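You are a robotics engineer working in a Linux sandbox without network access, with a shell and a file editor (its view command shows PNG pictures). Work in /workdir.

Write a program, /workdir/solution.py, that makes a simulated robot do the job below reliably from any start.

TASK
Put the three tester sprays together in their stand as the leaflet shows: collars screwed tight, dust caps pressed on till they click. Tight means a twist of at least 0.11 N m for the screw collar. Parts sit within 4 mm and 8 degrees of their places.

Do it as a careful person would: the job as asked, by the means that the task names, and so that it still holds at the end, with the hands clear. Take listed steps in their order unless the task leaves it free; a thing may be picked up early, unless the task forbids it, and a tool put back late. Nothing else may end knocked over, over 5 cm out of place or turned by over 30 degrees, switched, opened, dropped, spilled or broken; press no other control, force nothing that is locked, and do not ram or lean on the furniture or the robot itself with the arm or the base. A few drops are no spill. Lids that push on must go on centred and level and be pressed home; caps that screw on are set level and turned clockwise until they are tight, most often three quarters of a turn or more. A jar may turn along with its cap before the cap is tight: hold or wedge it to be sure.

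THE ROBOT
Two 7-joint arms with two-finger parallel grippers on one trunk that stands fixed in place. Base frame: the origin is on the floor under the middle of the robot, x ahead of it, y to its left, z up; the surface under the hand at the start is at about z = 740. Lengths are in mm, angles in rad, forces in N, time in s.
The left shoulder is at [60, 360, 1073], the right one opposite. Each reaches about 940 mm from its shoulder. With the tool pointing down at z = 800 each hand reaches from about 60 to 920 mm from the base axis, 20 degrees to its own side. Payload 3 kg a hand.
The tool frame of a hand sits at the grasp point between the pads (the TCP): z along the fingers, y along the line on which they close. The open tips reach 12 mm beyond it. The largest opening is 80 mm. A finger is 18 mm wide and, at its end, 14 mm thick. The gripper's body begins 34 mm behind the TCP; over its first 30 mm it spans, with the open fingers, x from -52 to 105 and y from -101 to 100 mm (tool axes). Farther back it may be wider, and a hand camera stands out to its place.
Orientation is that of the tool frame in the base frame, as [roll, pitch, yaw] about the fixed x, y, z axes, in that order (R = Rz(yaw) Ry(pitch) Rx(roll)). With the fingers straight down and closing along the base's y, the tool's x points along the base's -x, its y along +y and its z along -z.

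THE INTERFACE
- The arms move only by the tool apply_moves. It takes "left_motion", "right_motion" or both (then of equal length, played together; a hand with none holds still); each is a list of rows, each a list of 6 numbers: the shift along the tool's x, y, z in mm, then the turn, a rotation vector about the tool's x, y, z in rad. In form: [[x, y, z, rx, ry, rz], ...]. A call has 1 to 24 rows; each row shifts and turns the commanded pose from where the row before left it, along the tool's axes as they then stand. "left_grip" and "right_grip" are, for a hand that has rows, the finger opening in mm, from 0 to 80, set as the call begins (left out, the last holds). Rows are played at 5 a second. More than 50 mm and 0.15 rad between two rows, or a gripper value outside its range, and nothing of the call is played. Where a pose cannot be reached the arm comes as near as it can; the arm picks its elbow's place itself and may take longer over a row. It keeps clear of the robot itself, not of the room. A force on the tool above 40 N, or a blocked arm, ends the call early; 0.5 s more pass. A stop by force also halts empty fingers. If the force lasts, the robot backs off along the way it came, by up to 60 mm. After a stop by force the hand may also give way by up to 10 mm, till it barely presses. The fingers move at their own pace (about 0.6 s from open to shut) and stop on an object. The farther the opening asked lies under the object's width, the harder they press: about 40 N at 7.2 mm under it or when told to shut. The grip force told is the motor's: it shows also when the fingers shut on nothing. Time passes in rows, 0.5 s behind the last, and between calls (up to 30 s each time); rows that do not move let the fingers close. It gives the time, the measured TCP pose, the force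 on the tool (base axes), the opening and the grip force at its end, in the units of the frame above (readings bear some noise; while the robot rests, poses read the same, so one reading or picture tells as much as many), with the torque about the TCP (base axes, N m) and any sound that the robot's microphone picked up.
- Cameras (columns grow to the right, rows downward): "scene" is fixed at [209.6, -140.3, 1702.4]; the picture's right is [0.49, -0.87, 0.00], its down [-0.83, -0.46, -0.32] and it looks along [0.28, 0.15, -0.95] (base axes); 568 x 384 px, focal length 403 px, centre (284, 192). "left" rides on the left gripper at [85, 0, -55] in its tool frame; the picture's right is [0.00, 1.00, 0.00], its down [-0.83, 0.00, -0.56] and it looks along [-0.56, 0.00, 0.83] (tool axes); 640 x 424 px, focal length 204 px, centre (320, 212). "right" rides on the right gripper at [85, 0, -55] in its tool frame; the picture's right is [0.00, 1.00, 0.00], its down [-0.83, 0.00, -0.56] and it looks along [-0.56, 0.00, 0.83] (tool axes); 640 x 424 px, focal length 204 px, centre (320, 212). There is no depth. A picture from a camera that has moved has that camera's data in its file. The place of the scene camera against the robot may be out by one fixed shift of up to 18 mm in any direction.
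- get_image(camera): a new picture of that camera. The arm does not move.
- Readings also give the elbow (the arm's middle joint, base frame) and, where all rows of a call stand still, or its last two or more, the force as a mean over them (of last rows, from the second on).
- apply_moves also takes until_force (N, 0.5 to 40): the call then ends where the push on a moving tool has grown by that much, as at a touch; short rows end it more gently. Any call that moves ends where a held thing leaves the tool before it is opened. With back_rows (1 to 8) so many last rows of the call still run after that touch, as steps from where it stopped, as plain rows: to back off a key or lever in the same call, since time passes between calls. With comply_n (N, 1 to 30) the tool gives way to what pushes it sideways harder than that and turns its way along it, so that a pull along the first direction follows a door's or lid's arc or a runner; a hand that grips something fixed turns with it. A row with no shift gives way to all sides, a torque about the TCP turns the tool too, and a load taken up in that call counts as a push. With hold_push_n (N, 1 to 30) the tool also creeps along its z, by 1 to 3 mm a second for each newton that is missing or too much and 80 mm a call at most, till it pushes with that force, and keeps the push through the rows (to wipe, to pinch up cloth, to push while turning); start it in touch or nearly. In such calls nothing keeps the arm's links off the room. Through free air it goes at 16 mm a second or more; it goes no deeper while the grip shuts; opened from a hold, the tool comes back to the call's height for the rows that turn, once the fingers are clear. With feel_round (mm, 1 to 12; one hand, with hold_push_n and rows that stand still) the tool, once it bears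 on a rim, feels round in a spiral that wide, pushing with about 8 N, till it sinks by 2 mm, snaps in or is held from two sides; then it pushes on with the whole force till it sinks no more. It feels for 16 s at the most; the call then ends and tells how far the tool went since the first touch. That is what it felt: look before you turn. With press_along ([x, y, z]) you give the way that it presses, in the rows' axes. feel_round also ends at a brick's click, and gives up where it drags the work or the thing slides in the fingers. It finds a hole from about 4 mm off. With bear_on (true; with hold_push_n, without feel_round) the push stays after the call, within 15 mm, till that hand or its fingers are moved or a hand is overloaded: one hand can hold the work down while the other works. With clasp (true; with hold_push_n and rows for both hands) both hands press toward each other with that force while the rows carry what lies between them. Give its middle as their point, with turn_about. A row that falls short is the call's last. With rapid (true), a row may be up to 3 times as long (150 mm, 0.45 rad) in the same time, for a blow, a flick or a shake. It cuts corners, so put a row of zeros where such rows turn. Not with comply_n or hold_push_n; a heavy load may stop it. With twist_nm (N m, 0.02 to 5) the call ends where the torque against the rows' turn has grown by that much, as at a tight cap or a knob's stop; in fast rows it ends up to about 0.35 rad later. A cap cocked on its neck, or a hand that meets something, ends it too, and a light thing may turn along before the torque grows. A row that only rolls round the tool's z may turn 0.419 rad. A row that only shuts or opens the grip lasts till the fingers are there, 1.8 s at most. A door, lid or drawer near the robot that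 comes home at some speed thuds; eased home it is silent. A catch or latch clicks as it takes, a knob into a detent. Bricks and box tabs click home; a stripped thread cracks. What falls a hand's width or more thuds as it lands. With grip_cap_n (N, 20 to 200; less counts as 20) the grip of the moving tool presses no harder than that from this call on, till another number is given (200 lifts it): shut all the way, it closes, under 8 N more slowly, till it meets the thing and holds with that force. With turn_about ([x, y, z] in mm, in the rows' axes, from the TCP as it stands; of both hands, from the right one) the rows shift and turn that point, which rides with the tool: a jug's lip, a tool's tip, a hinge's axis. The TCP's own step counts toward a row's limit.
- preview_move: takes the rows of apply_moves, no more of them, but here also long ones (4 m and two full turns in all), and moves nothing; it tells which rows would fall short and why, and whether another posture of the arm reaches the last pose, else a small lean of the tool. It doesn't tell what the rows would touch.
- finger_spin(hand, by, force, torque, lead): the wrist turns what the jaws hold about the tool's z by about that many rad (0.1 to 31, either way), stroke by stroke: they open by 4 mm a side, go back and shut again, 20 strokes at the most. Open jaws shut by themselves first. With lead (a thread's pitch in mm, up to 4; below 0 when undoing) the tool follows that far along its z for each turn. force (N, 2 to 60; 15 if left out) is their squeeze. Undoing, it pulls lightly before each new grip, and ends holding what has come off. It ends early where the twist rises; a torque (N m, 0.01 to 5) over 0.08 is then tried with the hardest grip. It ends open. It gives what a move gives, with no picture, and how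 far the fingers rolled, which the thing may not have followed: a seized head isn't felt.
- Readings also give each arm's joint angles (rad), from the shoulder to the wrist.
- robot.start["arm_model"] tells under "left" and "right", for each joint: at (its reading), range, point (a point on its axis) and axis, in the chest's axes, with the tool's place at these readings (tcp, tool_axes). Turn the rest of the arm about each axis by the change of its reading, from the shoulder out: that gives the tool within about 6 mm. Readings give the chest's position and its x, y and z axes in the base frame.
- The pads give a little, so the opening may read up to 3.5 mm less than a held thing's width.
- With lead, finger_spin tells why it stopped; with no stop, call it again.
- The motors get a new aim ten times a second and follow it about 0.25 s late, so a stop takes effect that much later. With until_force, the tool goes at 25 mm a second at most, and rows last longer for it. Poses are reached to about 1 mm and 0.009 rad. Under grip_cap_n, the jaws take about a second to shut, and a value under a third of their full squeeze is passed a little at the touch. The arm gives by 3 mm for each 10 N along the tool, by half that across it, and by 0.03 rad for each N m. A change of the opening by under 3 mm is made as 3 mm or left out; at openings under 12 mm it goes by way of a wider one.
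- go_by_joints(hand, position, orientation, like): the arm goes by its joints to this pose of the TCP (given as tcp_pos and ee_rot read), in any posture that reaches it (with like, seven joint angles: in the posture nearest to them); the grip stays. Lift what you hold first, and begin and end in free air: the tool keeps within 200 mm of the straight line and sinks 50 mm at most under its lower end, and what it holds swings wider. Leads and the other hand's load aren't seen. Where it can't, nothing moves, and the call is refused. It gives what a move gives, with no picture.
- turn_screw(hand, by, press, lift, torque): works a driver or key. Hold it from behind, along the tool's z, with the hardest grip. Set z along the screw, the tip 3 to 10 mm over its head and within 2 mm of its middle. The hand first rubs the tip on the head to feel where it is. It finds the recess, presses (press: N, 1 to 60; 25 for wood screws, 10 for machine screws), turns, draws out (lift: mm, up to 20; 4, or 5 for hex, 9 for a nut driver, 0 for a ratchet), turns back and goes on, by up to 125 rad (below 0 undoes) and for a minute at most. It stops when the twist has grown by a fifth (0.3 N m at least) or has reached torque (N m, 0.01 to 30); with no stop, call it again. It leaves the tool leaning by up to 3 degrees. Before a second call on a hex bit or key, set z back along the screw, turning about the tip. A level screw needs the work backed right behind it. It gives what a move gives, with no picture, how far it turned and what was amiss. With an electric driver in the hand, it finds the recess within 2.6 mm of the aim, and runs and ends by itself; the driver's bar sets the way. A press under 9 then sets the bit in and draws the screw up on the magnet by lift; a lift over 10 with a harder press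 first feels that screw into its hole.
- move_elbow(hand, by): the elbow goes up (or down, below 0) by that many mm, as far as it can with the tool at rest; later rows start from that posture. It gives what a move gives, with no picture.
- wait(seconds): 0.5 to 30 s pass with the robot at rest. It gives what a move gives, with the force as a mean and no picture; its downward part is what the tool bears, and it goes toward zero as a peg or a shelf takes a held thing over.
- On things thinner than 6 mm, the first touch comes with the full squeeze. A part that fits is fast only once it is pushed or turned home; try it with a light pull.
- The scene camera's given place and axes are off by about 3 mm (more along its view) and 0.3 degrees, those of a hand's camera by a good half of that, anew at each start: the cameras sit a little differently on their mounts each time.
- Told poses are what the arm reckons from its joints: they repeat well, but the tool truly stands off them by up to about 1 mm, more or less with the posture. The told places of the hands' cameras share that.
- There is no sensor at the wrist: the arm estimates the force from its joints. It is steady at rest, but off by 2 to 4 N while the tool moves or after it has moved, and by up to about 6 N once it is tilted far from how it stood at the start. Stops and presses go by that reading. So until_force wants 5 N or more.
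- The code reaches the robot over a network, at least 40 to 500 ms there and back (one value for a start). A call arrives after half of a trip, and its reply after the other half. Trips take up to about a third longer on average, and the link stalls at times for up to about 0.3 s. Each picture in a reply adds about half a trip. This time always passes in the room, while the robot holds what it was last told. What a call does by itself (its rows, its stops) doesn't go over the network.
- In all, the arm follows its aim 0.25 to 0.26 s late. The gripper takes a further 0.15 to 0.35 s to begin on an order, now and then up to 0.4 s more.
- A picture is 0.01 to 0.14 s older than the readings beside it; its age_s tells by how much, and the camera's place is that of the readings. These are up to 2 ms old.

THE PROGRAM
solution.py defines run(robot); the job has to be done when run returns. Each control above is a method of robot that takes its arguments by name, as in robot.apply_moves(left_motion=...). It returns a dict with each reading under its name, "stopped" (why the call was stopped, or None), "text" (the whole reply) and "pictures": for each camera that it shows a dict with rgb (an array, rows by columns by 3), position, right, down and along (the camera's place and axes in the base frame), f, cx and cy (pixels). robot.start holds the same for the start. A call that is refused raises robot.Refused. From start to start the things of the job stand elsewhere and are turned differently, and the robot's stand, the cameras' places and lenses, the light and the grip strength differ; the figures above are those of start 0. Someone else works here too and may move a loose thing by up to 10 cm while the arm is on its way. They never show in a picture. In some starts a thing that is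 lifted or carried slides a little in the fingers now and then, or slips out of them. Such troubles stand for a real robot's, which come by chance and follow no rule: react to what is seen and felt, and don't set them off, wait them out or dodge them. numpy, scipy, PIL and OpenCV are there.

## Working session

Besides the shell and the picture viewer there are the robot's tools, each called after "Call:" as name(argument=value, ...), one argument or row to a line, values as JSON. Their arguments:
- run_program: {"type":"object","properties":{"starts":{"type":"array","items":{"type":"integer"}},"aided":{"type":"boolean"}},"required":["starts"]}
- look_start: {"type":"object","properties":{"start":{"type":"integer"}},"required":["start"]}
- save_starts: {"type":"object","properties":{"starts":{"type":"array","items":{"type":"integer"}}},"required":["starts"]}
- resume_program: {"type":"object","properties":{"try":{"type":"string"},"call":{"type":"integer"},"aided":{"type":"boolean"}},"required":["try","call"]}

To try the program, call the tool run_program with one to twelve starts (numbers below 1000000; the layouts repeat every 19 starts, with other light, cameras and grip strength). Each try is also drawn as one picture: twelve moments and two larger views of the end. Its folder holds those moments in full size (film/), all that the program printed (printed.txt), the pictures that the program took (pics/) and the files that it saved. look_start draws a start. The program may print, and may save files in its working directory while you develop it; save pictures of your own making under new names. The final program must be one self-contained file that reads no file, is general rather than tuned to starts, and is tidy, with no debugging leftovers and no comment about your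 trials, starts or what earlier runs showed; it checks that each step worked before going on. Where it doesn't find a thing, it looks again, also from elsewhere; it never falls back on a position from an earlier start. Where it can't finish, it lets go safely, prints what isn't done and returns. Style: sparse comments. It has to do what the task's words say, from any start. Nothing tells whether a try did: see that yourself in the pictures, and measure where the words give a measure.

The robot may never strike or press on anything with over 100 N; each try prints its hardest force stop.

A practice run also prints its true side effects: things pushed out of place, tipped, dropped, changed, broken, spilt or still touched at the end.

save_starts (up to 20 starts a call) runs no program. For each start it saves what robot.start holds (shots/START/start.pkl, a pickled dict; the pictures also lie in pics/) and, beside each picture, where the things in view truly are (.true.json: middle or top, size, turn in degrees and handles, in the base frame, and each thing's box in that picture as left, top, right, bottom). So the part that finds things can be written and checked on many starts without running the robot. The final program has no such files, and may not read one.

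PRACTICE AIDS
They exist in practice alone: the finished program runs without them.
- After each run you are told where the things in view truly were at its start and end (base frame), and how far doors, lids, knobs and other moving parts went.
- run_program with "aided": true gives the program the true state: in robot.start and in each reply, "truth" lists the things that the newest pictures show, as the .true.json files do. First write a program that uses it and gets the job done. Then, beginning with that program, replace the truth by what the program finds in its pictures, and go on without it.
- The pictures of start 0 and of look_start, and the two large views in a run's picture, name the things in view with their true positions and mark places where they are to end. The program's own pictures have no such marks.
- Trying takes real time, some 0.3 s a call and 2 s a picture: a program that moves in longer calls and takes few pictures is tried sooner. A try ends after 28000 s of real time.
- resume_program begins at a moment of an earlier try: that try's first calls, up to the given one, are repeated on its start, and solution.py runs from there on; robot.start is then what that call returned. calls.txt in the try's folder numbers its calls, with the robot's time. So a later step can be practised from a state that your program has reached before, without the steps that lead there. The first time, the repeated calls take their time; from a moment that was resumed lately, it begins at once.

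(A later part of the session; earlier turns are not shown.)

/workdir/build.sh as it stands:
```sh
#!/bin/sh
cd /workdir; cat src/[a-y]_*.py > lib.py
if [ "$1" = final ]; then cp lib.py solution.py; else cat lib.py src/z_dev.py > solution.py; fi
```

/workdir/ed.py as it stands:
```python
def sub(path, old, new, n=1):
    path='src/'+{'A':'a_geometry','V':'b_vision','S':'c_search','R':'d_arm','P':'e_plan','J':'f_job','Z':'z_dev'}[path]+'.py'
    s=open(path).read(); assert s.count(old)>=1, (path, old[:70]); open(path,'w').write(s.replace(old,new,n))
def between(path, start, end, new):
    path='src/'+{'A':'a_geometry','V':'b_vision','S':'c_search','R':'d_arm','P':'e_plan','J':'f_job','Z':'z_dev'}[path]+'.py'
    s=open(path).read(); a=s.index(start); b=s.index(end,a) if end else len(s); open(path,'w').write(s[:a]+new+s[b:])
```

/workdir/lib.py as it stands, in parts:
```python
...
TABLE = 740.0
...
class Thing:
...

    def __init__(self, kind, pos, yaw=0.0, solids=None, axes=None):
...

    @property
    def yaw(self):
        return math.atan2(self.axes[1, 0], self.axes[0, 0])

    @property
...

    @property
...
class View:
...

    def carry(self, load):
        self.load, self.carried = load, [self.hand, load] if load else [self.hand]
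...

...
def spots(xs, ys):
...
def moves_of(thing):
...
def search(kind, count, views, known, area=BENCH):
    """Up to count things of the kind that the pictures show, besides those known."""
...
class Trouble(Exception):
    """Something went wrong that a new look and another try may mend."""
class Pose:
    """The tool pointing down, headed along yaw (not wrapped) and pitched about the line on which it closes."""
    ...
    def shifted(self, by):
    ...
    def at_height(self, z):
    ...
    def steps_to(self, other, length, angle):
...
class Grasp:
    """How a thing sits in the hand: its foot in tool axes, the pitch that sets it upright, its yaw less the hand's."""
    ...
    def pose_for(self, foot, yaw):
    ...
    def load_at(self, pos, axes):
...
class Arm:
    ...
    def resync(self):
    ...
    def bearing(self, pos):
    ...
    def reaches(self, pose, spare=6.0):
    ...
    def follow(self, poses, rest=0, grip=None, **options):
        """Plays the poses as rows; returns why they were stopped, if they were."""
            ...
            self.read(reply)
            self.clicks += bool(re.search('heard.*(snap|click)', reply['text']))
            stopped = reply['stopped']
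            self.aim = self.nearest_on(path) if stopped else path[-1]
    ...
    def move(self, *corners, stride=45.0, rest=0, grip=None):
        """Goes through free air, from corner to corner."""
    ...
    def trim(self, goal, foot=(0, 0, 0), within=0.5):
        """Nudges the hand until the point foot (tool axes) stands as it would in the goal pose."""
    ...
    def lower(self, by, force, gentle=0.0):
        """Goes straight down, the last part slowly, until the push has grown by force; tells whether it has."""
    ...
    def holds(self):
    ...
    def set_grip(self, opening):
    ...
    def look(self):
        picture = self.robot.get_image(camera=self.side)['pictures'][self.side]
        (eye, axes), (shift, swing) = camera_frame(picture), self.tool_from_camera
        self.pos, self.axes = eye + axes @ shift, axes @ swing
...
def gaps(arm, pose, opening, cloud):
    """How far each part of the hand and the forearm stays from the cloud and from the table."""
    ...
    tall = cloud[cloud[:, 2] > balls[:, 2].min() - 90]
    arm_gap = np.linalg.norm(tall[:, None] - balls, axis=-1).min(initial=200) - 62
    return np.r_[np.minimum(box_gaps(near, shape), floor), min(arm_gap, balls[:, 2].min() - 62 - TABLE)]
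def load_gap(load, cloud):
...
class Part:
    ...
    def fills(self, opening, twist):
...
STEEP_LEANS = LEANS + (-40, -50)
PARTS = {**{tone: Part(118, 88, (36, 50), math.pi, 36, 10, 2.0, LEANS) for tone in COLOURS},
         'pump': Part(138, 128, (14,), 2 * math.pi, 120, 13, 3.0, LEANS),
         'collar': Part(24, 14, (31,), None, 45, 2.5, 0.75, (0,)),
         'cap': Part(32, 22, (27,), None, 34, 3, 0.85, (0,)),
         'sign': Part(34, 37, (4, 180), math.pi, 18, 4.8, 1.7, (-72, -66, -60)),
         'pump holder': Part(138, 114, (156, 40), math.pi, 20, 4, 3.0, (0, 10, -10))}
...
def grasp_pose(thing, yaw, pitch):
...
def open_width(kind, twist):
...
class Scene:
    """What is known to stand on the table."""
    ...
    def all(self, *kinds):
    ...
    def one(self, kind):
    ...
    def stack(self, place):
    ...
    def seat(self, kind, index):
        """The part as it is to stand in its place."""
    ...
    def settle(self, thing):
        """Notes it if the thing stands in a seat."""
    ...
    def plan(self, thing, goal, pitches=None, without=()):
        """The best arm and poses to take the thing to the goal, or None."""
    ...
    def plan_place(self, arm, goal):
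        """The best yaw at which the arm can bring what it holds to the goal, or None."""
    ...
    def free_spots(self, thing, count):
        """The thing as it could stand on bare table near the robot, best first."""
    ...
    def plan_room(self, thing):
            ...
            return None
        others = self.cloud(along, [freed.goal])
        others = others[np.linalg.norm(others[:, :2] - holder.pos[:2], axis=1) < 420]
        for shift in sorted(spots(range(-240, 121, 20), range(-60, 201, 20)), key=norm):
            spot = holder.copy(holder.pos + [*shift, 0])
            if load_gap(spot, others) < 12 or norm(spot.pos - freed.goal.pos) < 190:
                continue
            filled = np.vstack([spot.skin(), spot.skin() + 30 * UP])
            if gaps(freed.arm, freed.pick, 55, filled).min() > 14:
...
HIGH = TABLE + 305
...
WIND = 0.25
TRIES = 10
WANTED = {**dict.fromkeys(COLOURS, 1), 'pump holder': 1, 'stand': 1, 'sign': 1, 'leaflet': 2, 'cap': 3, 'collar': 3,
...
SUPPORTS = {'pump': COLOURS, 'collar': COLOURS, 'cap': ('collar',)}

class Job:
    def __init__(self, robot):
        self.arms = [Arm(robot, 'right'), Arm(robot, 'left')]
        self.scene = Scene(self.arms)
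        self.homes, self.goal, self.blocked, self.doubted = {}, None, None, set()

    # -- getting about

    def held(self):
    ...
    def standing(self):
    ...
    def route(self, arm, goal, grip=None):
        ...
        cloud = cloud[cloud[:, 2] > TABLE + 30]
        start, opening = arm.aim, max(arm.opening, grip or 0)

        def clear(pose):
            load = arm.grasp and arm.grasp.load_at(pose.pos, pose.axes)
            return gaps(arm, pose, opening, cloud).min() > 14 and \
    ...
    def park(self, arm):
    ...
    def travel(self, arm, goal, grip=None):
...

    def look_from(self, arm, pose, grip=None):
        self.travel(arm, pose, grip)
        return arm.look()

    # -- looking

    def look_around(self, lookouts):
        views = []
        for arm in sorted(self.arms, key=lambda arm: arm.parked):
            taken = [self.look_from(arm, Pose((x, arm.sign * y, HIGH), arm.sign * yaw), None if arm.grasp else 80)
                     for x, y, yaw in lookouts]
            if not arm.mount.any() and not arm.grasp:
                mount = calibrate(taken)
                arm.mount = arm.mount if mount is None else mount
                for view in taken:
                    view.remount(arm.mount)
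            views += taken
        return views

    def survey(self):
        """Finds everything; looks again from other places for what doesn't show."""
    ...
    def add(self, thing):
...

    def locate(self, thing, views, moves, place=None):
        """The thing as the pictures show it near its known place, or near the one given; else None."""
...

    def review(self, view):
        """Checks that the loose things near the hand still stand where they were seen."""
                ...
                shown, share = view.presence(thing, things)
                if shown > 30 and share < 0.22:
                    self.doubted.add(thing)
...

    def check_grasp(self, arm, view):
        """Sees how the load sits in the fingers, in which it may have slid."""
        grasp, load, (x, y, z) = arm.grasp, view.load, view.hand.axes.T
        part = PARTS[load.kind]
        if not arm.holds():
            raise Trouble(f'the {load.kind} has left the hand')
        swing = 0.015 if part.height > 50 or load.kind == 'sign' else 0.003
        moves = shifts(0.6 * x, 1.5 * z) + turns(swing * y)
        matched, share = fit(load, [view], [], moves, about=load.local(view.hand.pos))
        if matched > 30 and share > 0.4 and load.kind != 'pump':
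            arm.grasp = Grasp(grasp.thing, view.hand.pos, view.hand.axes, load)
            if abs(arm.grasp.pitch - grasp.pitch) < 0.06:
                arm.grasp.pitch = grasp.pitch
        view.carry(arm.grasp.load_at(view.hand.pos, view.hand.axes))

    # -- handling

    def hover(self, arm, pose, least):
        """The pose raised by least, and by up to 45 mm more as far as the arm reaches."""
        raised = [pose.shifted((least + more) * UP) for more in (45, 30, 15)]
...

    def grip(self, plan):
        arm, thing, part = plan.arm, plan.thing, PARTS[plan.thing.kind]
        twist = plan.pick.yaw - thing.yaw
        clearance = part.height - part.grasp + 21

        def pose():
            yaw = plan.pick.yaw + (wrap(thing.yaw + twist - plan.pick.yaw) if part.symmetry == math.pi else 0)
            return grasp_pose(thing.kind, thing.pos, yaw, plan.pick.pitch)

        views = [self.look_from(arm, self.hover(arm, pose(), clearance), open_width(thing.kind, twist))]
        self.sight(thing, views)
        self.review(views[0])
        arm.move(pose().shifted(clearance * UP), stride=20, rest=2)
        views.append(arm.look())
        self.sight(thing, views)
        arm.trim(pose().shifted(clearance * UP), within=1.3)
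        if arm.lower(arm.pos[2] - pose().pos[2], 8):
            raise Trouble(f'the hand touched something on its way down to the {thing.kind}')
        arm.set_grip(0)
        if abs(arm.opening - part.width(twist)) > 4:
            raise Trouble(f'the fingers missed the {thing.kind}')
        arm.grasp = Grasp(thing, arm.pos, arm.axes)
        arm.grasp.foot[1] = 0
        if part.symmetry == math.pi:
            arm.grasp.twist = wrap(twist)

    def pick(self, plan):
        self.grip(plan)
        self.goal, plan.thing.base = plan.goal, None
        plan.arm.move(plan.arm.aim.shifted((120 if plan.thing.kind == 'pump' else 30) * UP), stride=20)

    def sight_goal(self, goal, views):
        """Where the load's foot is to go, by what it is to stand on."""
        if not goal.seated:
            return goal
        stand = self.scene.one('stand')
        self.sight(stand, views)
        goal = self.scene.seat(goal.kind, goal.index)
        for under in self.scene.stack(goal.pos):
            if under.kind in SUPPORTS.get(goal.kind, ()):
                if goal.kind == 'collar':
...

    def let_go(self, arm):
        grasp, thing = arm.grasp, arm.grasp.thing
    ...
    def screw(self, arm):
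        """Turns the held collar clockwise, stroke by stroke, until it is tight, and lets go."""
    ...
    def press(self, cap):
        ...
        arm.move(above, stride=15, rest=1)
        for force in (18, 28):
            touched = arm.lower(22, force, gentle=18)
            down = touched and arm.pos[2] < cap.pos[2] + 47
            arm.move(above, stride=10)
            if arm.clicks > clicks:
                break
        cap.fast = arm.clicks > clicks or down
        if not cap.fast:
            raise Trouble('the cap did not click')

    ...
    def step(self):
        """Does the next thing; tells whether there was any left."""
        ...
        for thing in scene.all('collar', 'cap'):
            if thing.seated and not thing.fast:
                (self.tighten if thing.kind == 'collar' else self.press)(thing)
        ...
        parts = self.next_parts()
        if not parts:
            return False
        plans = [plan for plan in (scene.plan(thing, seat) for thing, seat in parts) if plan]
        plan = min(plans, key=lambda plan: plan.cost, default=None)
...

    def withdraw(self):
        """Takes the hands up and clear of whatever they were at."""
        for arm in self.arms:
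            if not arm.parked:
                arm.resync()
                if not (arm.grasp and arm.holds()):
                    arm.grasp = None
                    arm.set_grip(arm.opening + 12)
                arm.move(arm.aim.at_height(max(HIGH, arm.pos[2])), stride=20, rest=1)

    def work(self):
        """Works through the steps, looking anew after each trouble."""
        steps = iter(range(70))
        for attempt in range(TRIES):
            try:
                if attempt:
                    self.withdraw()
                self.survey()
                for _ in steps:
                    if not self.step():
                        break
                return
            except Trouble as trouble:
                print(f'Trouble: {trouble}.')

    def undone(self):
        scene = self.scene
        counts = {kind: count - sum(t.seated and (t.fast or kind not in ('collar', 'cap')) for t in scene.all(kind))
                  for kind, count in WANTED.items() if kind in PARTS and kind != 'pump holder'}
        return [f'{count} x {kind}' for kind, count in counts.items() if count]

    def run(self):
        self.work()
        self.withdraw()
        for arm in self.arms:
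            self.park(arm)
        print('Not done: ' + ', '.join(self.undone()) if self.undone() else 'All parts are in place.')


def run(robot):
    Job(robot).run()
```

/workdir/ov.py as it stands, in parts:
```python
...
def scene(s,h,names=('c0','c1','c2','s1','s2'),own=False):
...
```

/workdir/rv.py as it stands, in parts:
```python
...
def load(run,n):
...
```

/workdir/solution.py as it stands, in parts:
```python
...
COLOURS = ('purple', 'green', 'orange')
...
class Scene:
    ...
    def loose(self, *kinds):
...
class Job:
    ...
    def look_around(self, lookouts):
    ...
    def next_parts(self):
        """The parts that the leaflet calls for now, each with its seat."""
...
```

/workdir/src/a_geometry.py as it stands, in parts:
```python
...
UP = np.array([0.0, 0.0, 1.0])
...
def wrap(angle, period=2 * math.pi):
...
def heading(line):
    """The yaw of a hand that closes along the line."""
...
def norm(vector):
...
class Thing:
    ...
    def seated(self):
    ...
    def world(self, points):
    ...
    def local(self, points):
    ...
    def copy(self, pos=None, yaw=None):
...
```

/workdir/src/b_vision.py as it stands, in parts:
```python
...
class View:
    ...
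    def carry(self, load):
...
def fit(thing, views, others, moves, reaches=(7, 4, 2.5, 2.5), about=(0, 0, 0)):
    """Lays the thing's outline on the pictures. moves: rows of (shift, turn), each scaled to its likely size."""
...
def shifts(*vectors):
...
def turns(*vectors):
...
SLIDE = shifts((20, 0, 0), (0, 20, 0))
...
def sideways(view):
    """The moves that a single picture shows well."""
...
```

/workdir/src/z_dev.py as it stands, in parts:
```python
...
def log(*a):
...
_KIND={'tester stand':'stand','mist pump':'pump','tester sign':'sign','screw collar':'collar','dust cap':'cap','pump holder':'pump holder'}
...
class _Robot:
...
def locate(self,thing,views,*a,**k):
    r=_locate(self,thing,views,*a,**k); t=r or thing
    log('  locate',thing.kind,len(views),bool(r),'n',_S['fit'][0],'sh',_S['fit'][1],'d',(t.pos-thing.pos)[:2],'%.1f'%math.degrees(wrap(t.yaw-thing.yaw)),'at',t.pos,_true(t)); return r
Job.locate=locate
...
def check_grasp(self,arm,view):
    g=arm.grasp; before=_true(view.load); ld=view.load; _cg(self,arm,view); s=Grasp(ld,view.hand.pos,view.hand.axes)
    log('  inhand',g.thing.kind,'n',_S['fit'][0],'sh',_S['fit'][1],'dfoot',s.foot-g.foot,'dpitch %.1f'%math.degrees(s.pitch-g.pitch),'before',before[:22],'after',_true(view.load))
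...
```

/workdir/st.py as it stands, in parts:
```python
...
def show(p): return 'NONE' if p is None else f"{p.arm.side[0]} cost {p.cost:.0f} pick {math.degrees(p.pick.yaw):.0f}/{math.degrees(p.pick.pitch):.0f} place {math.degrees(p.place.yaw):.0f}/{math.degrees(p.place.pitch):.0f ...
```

```bash
cd /workdir && cat > /tmp/e2.py <<'E'
from ed import *
sub('P','''min(initial=200) - 62''','''min(initial=200) - 56''')
sub('P','''spots(range(-240, 121, 20), range(-60, 201, 20))''','''spots(range(-300, 121, 20), range(-440, 201, 20))''')
between('P','''        others = self.cloud(along, [freed.goal])''','''            filled =''','''        others = self.cloud(along, [freed.goal])
        for shift in sorted(spots(range(-300, 121, 20), range(-440, 201, 20)), key=norm):
            spot = holder.copy(holder.pos + [*shift, 0])
            if norm(spot.pos - freed.goal.pos) < 190 or load_gap(spot, others) < 12:
                continue
''')

between('J','''class Job:''','''    # -- getting about''','''class Job:
    def __init__(self, robot):
        self.arms = [Arm(robot, 'right'), Arm(robot, 'left')]
        self.scene = Scene(self.arms)
        self.homes, self.goal, self.blocked = {}, None, None
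        self.doubted, self.astray = set(), set()

''')
sub('J','''    def look_from(self, arm, pose, grip=None):
        self.travel(arm, pose, grip)
        return arm.look()
''','''    def look_from(self, arm, pose, grip=None):
        self.travel(arm, pose, grip)
        return arm.look()

    def hover(self, arm, pose):
        """The pose raised by up to 45 mm, as far as the arm reaches."""
        raised = [pose.shifted(more * UP) for more in (45, 30, 15)]
        return next((high for high in raised if arm.reaches(high, 15)), raised[-1])

    def vantage(self, arm, pose):
        """A pose over the given one that is headed across it, as one heading leaves distances along it unsure."""
        cloud = self.scene.cloud(self.held())
        side = 1 if pose.yaw < arm.bearing(pose.pos) + 0.4 else -1
        for swing, more in itertools.product(side * np.array([1.4, -1.4, 0.9, -0.9]), (15, 45, 75, 105)):
            turned = Pose(pose.pos + more * UP, pose.yaw + swing)
            way = [turned, *turned.steps_to(Pose(turned.pos, pose.yaw), 1, 0.35)]
            if all(arm.reaches(step) and gaps(arm, step, 80, cloud).min() > 14 for step in way):
                return turned
        return self.hover(arm, pose)
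''')
between('J','''    def locate(self''','''    def review''','''    def locate(self, thing, views, moves, place=None, latest=0.0):
        """The thing as the pictures show it near its known place, or near the one given; else None."""
        place = place or thing
        trial = place.copy()
        match = fit(trial, views, [other for other in self.standing() if other is not thing], moves)
        if match.points < 20 or match.share < 0.4 or match.latest < latest or norm(trial.pos - place.pos) > 14:
            return None
        return trial if place.fallen else trial.copy([*trial.pos[:2], place.pos[2]], trial.yaw)

    def sight(self, thing, views):
        """Refines where the thing stands."""
        across = abs(views[0].hand.axes[:, 1] @ views[-1].hand.axes[:, 1]) < 0.7
        moves = moves_of(thing) + shifts((2 if across else 0.3) * UP)
        if not across and views[-1].hand.axes[2, 2] > -0.5:
            moves = sideways(views[-1])
        seen = self.locate(thing, views, moves, latest=0.3)
        if not seen:
            raise Trouble(f'the {thing.kind} is not where it was')
        self.shift(thing, seen)

''')
sub('J','''if shown > 30 and share < 0.22:''','''if shown > 40 and share < 0.15:''')
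between('J','''        part = PARTS[load.kind]
        if not arm.holds''','''    def grip(self''','''        if not arm.holds():
            raise Trouble(f'the {load.kind} has left the hand')
        if load.kind in ('pump', 'sign') or grasp.thing.fallen:
            return
        moves = shifts(0.5 * x, 1.5 * z) + turns((0.015 if PARTS[load.kind].symmetry else 0.003) * y)
        match = fit(load, [view], [], moves, about=load.local(view.hand.pos))
        if match.points > 30 and match.share > 0.4:
            arm.grasp = Grasp(grasp.thing, view.hand.pos, view.hand.axes, load)
            if abs(arm.grasp.pitch - grasp.pitch) < 0.06:
                arm.grasp.pitch = grasp.pitch
        view.carry(arm.grasp.load_at(view.hand.pos, view.hand.axes))

    # -- handling

''')
between('J','''    def grip(self''','''    def let_go''','''    def grip(self, plan):
        arm, thing, part = plan.arm, plan.thing, PARTS[plan.thing.kind]
        line = plan.pick.axes[:, 1] @ thing.axes
        twist, clearance = heading(line), part.height - part.grasp + 21

        def pose(rise):
            yaw = plan.pick.yaw + wrap(heading(thing.axes @ line) - plan.pick.yaw)
            return grasp_pose(thing, yaw, plan.pick.pitch).shifted(rise * UP)

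        over = Pose([*thing.world(part.grasp * UP)[:2], pose(clearance).pos[2]], plan.pick.yaw)
        views = [self.look_from(arm, self.vantage(arm, over), open_width(thing.kind, twist))]
        self.sight(thing, views)
        self.review(views[0])
        views.append(self.look_from(arm, pose(clearance)))
        self.sight(thing, views)
        arm.trim(pose(clearance), within=1.3)
        if arm.lower(arm.pos[2] - pose(0).pos[2], 8):
            raise Trouble(f'the hand touched something on its way down to the {thing.kind}')
        arm.set_grip(0)
        if not part.fills(arm.opening, twist):
            self.astray.add(thing)
            raise Trouble(f'the fingers missed the {thing.kind}')
        arm.grasp = Grasp(thing, arm.pos, arm.axes)
        arm.grasp.foot[1] = 0
        if part.symmetry == math.pi:
            arm.grasp.twist = wrap(round(arm.grasp.twist / (math.pi / 2)) * math.pi / 2)

    def pick(self, plan):
        arm, thing = plan.arm, plan.thing
        self.grip(plan)
        self.goal, thing.base = plan.goal, None
        if thing.fallen and not PARTS[thing.kind].symmetry:
            arm.grasp = Grasp(thing, plan.place.pos, plan.place.axes, plan.goal)
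        arm.move(arm.aim.shifted((120 if thing.kind == 'pump' else 30) * UP), stride=20)

    def sight_goal(self, goal, views):
        """Where the load's foot is to go, by what it is to stand on."""
        if not goal.seated:
            return goal
        self.sight(self.scene.one('stand'), views)
        goal = self.scene.seat(goal.kind, goal.index)
        for under in self.scene.stack(goal.pos):
            if under.kind in SUPPORTS.get(goal.kind, ()):
                if len(views) > 1:
                    self.sight(under, views)
                goal.pos[:2] = under.pos[:2]
        return goal

    def place(self, arm):
        """Brings what the arm holds to its goal and sets it down."""
        thing, goal = arm.grasp.thing, self.goal
        part, fallen = PARTS[thing.kind], thing.fallen
        goal = self.scene.seat(thing.kind, goal.index) if goal.seated else goal
        yaw = self.scene.plan_place(arm, goal)
        if yaw is None:
            raise Trouble(f'there is no room to set the {thing.kind} down')
        twist, stroke = yaw - goal.yaw, part.stroke if goal.seated else 20
        lead = goal.axes @ [0, -25, 0] * (thing.kind == 'sign')

        def pose(offset):
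            return arm.grasp.pose_for(goal.pos + offset, yaw + wrap(goal.yaw + twist - yaw))

        snug = goal.seated and thing.kind in ('collar', 'cap')
        views = []
        for stage in (self.vantage if snug else self.hover, None):
            low = pose(lead + stroke * UP)
            views.append(self.look_from(arm, stage(arm, low) if stage else low))
            self.check_grasp(arm, views[-1])
            goal = self.sight_goal(goal, views)
            self.review(views[-1])
        clicks = arm.clicks
        if snug and thing.kind == 'collar':
            pump = next(under for under in self.scene.stack(goal.pos) if under.kind == 'pump')
            head = self.locate(pump, views, SLIDE + shifts(2 * UP)) or goal
            stroke = self.sink(arm, pose([*(head.pos - goal.pos)[:2], 0]), stroke, until=12)
        if goal.seated:
            self.sink(arm, pose(0), stroke)
        elif not arm.lower(stroke + 12, 6, gentle=24):
            raise Trouble(f'the {thing.kind} did not reach the table')
        thing.pos[2] = goal.pos[2]
        if snug and thing.kind == 'collar':
            self.screw(arm)
        else:
            self.let_go(arm)
            thing.fast = arm.clicks > clicks
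        view = arm.look()
        if fallen and not goal.seated:
            self.astray.add(thing)
        elif not self.locate(thing, [view], sideways(view)):
            self.astray.add(thing)
            raise Trouble(f'the {thing.kind} is not where it was set down')
        self.scene.settle(thing)

    def sink(self, arm, seated, rise, until=None):
        """Lowers the load home, or until it is that far over it.

        Where it stops on a rim, lifts it and tries the likeliest other spot."""
        foot, part = arm.grasp.foot, PARTS[arm.grasp.thing.kind]
        offsets = np.c_[spots(*[np.linspace(-5, 5, 41) * part.slack] * 2), np.zeros(41 ** 2)]
        spread = (np.linalg.norm(offsets, axis=1) / part.slack) ** 2
        fresh = np.exp(-spread / 2) + 0.04 * np.exp(-spread / 12)
        belief, rim = fresh, None
        for _ in range(24):
            best = cv2.GaussianBlur(belief.reshape(41, 41), (0, 0), 2.5).argmax()
            arm.trim(seated.shifted(offsets[best] + rise * UP), foot, within=max(0.35, part.slack / 3))
            touched = arm.lower(rise - until, 6, gentle=12) if until else arm.lower(rise + 6, 6, gentle=15)
            at = arm.pos + arm.axes @ foot - seated.pos - seated.axes @ foot
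            if not touched if until else touched and at[2] < part.play:
                return at[2]
            if not touched or at[2] > 60:
                break
            if rim is None or abs(at[2] - rim) > 3:
                belief, rim = fresh, at[2]
            belief = belief * (1 - 0.9 * np.exp(-(np.linalg.norm((offsets - at)[:, :2], axis=1) / part.slack) ** 4))
            rise = at[2] + 3
            arm.move(arm.aim.shifted(3.5 * UP))
        raise Trouble(f'the {arm.grasp.thing.kind} did not reach its place')

''')
E
python3 /tmp/e2.py && ./build.sh && grep -h "PLACE pump\|until_force': 6" runs/020_start*/log.txt | grep -A3 "PLACE pump " | grep "until_force" | awk '{print $8,$9,$10,$(NF-8)}' | grep -v "^$" | awk '{print $3}' | sort | uniq -c
```

```text
     55 yaw
```

```bash
cd /workdir && cat > /tmp/e3.py <<'E'
from ed import *
sub('P',"math.pi, 36, 10, 2.0","math.pi, 36, 12, 2.0")
sub('R','''            self.clicks += bool(re.search('heard.*(snap|click)', reply['text']))
''','''            self.listen(reply)
''')
sub('R','''    @property
    def pose(self):''','''    def listen(self, reply):
        self.clicks += bool(re.search('heard.*(snap|click)', reply.get('text', '')))

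    @property
    def pose(self):''')
sub('R','''        picture = self.robot.get_image(camera=self.side)['pictures'][self.side]
''','''        reply = self.robot.get_image(camera=self.side)
        self.listen(reply)
        picture = reply['pictures'][self.side]
''')
sub('J','''        start, opening = arm.aim, max(arm.opening, grip or 0)
''','''        start, opening = arm.aim, max(arm.opening, grip or 0)
        if len(start.at_height(0).steps_to(goal.at_height(0), 14, 0.1)) < 2:
            return arm.move(goal, stride=25, rest=2, grip=grip)
''')
sub('J','''            turned = Pose(pose.pos + more * UP, pose.yaw + swing)
            way = [turned, *turned.steps_to(Pose(turned.pos, pose.yaw), 1, 0.35)]
''','''            turned = Pose(pose.pos + more * UP, pose.yaw + swing, pose.pitch)
            way = [turned, *turned.steps_to(pose.shifted(more * UP), 1, 0.35)]
''')
between('J','''    def sight(self''','''    def review''','''    def sight(self, thing, views, surely=False):
        """Refines where the thing stands. surely: it can't have gone, even if it doesn't show."""
        across = abs(views[0].hand.axes[:, 1] @ views[-1].hand.axes[:, 1]) < 0.7
        moves = moves_of(thing) + shifts((2 if across else 0.3) * UP)
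        if not across and views[-1].hand.axes[2, 2] > -0.5:
            moves = sideways(views[-1])
        seen = self.locate(thing, views, moves, latest=0.3)
        if seen:
            self.shift(thing, seen)
        elif not surely:
            raise Trouble(f'the {thing.kind} is not where it was')

''')
sub('J','''                    self.sight(under, views)
''','''                    self.sight(under, views, surely=True)
''')
sub('J','''        self.goal, thing.base = plan.goal, None
''','''        self.goal, thing.base, thing.fast = plan.goal, None, False
''')
between('J','''        snug = goal.seated and''','''            pump = next(''','''        snug = goal.seated and thing.kind in SUPPORTS
        views = [self.look_from(arm, (self.vantage if snug else self.hover)(arm, pose(lead + stroke * UP)))]
        self.check_grasp(arm, views[0])
        goal = self.sight_goal(goal, views)
        self.review(views[0])
        views.append(self.look_from(arm, pose(lead + stroke * UP)))
        self.check_grasp(arm, views[1])
        goal = self.sight_goal(goal, views)
        clicks = arm.clicks
        if snug and thing.kind == 'collar':
''')
sub('J','''            if not touched or at[2] > 60:
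                break''','''            if not touched:
                break''')
sub('J','''            rise = at[2] + 3
            arm.move(arm.aim.shifted(3.5 * UP))''','''            rise = at[2] + 3 if at[2] < 60 else part.stroke
            arm.move(arm.aim.shifted((rise - at[2] + 0.5) * UP))''')
between('J','''        for force in (18, 28):''','''    def carry''','''        for force in (18, 28):
            arm.lower(22, force, gentle=18)
            arm.move(above, stride=10)
            cap.fast = arm.clicks > clicks
            if cap.fast:
                return
        self.silent.add(cap)

''')
sub('J','''        self.doubted, self.astray = set(), set()''','''        self.doubted, self.astray, self.silent = set(), set(), set()''')
sub('J','''            if thing.seated and not thing.fast:''','''            if thing.seated and not thing.fast and thing not in self.silent:''')
sub('J','''        if not parts:
            return False''','''        if not parts:
            self.check_stand()
            return False''')
sub('J','''    def check_grasp(self''','''    def check_stand(self):
        """Looks whether the caps and the sign still stand in their places."""
        arm = min(self.arms, key=lambda arm: arm.parked)
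        front = self.scene.one('stand').pos + [-70, 0, 230]
        view = self.look_from(arm, Pose(front, arm.bearing(front) / 2), 80)
        for thing in self.scene.all('cap', 'sign'):
            if thing not in self.doubted and not self.locate(thing, [view], SLIDE):
                self.doubted.add(thing)
                thing.base = None
                raise Trouble(f'the {thing.kind} seems to have left its place')

    def check_grasp(self''')
between('J','''    def withdraw(self''','''    def undone''','''    def withdraw(self):
        """Takes the hands up and clear of whatever they were at."""
        for arm in self.arms:
            if not arm.parked:
                arm.resync()
                arm.follow([])
                if arm.grasp and not arm.holds():
                    self.astray.add(arm.grasp.thing)
                    arm.grasp = None
                if not arm.grasp:
                    arm.set_grip(arm.opening + 12)
                arm.follow(arm.aim.steps_to(arm.aim.shifted(np.clip(HIGH - arm.pos[2], 0, 170) * UP), 20, 1), rest=2)
                arm.resync()

    def work(self):
        """Works through the steps, looking anew after each trouble, until the same one keeps coming."""
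        steps, troubles = iter(range(90)), collections.Counter()
        while max(troubles.values(), default=0) < REPEATS and sum(troubles.values()) < 5 * REPEATS:
            try:
                if troubles:
                    self.withdraw()
                # A load held from the side would swing too wide on the way round the table.
                if not any(arm.grasp and abs(arm.grasp.pitch) > 0.3 for arm in self.arms):
                    self.survey()
                for _ in steps:
                    if not self.step():
                        break
                return
            except Trouble as trouble:
                print(f'Trouble: {trouble}.')
                troubles[str(trouble)] += 1
        self.withdraw()

    def retire(self, arm):
        """Sets down on bare table what could not be brought to its place, and takes the hand away."""
        if arm.grasp:
            for spot in self.scene.free_spots(arm.grasp.thing, 1):
                self.travel(arm, arm.grasp.pose_for(spot.pos + 50 * UP, arm.aim.yaw))
            arm.lower(arm.pos[2] - TABLE, 6, gentle=30)
            self.let_go(arm)
        self.park(arm)

''')
sub('J','TRIES = 10','REPEATS = 4')
between('J','''        self.withdraw()
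        for arm in self.arms:
            self.park(arm)''','''        print('Not done''','''        for arm in sorted(self.arms, key=lambda arm: not arm.grasp):
            try:
                self.retire(arm)
            except Trouble as trouble:
                print(f'Trouble: {trouble}.')
''')
sub('Z','TRIES=4','REPEATS=2')
sub('Z',"""'n',_S['fit'][0],'sh',_S['fit'][1],'d'""","""'n',_S['fit'][0],'sh',_S['fit'][1],_S['fit'][2],'d'""")
sub('Z',"""    g=arm.grasp; before""","""    _S['fit']=(0,0.,0.); g=arm.grasp; before""")
E
python3 /tmp/e3.py && ./build.sh && python3 -m pyflakes lib.py 2>/dev/null; sed -n '/def take_stock/,/def add/p' src/f_job.py
```

```text
    def take_stock(self, views):
        scene, missing = self.scene, []
        for kind, count in WANTED.items():
            lost = [thing for thing in self.standing() if thing.kind == kind and kind != 'leaflet'
                    and not thing.seated and not self.recognise(thing, views)]
            count -= len(scene.all(kind)) - len(lost)
            if count:
                known = [thing for thing in self.standing() if thing not in lost and thing.base not in lost]
                found = search(kind, count, views, known, ((650, 1100), (-300, 800)) if kind == 'leaflet' else BENCH)
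                missing += [kind] * (count - len(found)) * (kind != 'leaflet')
                for old, new in itertools.zip_longest(lost, found):
                    if old and new:
                        self.shift(old, new)
                        self.doubted.discard(old)
                    elif new:
                        self.add(new)
        return missing

    def recognise(self, thing, views):
        """Finds a known thing where it was last, or else in a seat that it may have fallen into."""
        if thing.kind == 'pump' and thing.base:
            return True
        for place in [thing, *self.scene.open_seats(thing.kind)]:
            seen = self.locate(thing, views, moves_of(thing.kind) + shifts(0.3 * UP), place)
            if seen:
                self.shift(thing, seen)
                self.scene.settle(thing)
                return True
        return False

    def add(self, thing):
```

```bash
cd /workdir && cat >> src/z_dev.py <<'E'
_RNG=np.random.default_rng(0)
def _arm_drop(arm,row):
    """the next moves open the hand at that row"""
    follow=arm.follow; left=[row]
    def f(poses,rest=0,grip=None,**o):
        if len(poses)+rest<=left[0]: left[0]-=len(poses)+rest+3; return follow(poses,rest,grip,**o)
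        del arm.follow; k=max(left[0],0); poses=poses+poses[-1:]*rest
        if k>1: follow(poses[:k-1])
        log('DROP',arm.grasp.thing.kind,arm.pos)
        follow(poses[max(k-1,0):k+3],grip=arm.opening+10); arm.set_grip(0)
        return 'the held thing left the tool'
    arm.follow=f
E
cat > exp_drop.py <<'E'
def run(robot):
    robot=_Robot(robot); job=_S['job']=Job(robot); sc=job.scene
    rng=np.random.default_rng(int(abs(robot.start['left_tcp_pos'][0]*1000+robot.start['pictures']['left']['rgb'].sum())))
    job.survey(); grip=job.grip; dropped=[]
    def drop(thing,goal):
        plan=sc.plan(thing,goal)
        if not plan: return False
        def g(plan): grip(plan); _arm_drop(plan.arm,int(rng.integers(0,17))+4*(thing.kind=='pump'))
        job.grip=g
        try: job.carry(plan)
        except Trouble: job.withdraw()
        job.grip=grip; plan.arm.__dict__.pop('follow',None); sc.things.remove(thing); dropped.append(thing.kind); return True
    try:
        for _ in range(2):
            t,g=job.next_parts()[0]; p=sc.plan(t,g)
            if p: job.carry(p)
        idx=[t.index for t in sc.all(*COLOURS) if t.seated] or [1]
        for kind in ('pump','collar','cap'):
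            n=0
            for t in sc.loose(kind):
                if n<2: n+=drop(t,sc.seat(kind,idx[n%len(idx)]))
        t,g=job.next_parts()[0]; drop(t,g)
        log('FINAL SURVEY'); seen={}
        views=job.look_around(((400, 170, 0), (660, 170, 0), (560, 0, -1.05)))
        for v in views:
            for t in _pickle.load(open(f'look{v.n:03d}.pkl','rb'))['truth']:
                k=_KIND.get(t['name']) or ('spray bottle' in t['name'] and t['name'].split()[0])
                c=np.array(t['centre'])
                if k in dropped and not any(o.kind==k and norm(o.pos[:2]-c[:2])<4 and t['tilt']<5 for o in sc.things): seen[tuple(t['centre'])]=(k,t)
        log('DROPPED',dropped)
        for c,(k,t) in seen.items():
            log('AT',k,t['centre'],'tilt',t['tilt'],'yaw',t['yaw'],t['foot_top_z'])
            if c[2]<700 or not 330<c[0]<860: continue
            arm=job.arms[c[1]>0]; p=Pose((c[0],c[1],max(t['foot_top_z'][1]+60,850)),arm.bearing(np.array(c))/2)
            cloud=sc.cloud()
            while gaps(arm,p,80,cloud).min()<14 and p.pos[2]<1000: p=p.shifted(10*UP)
            try:
                a=job.look_from(arm,job.vantage(arm,p),80); b=job.look_from(arm,p); log('CLOSE',k,list(c),a.n,b.n)
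            except Trouble as e: log(e); job.withdraw()
    except Exception: log(_tb.format_exc())
    log('END real %.0f'%(_time.time()-_S['t0']))
E
./build.sh && cat exp_drop.py >> solution.py && python3 -c "import solution"
```

```text
(no output)
```

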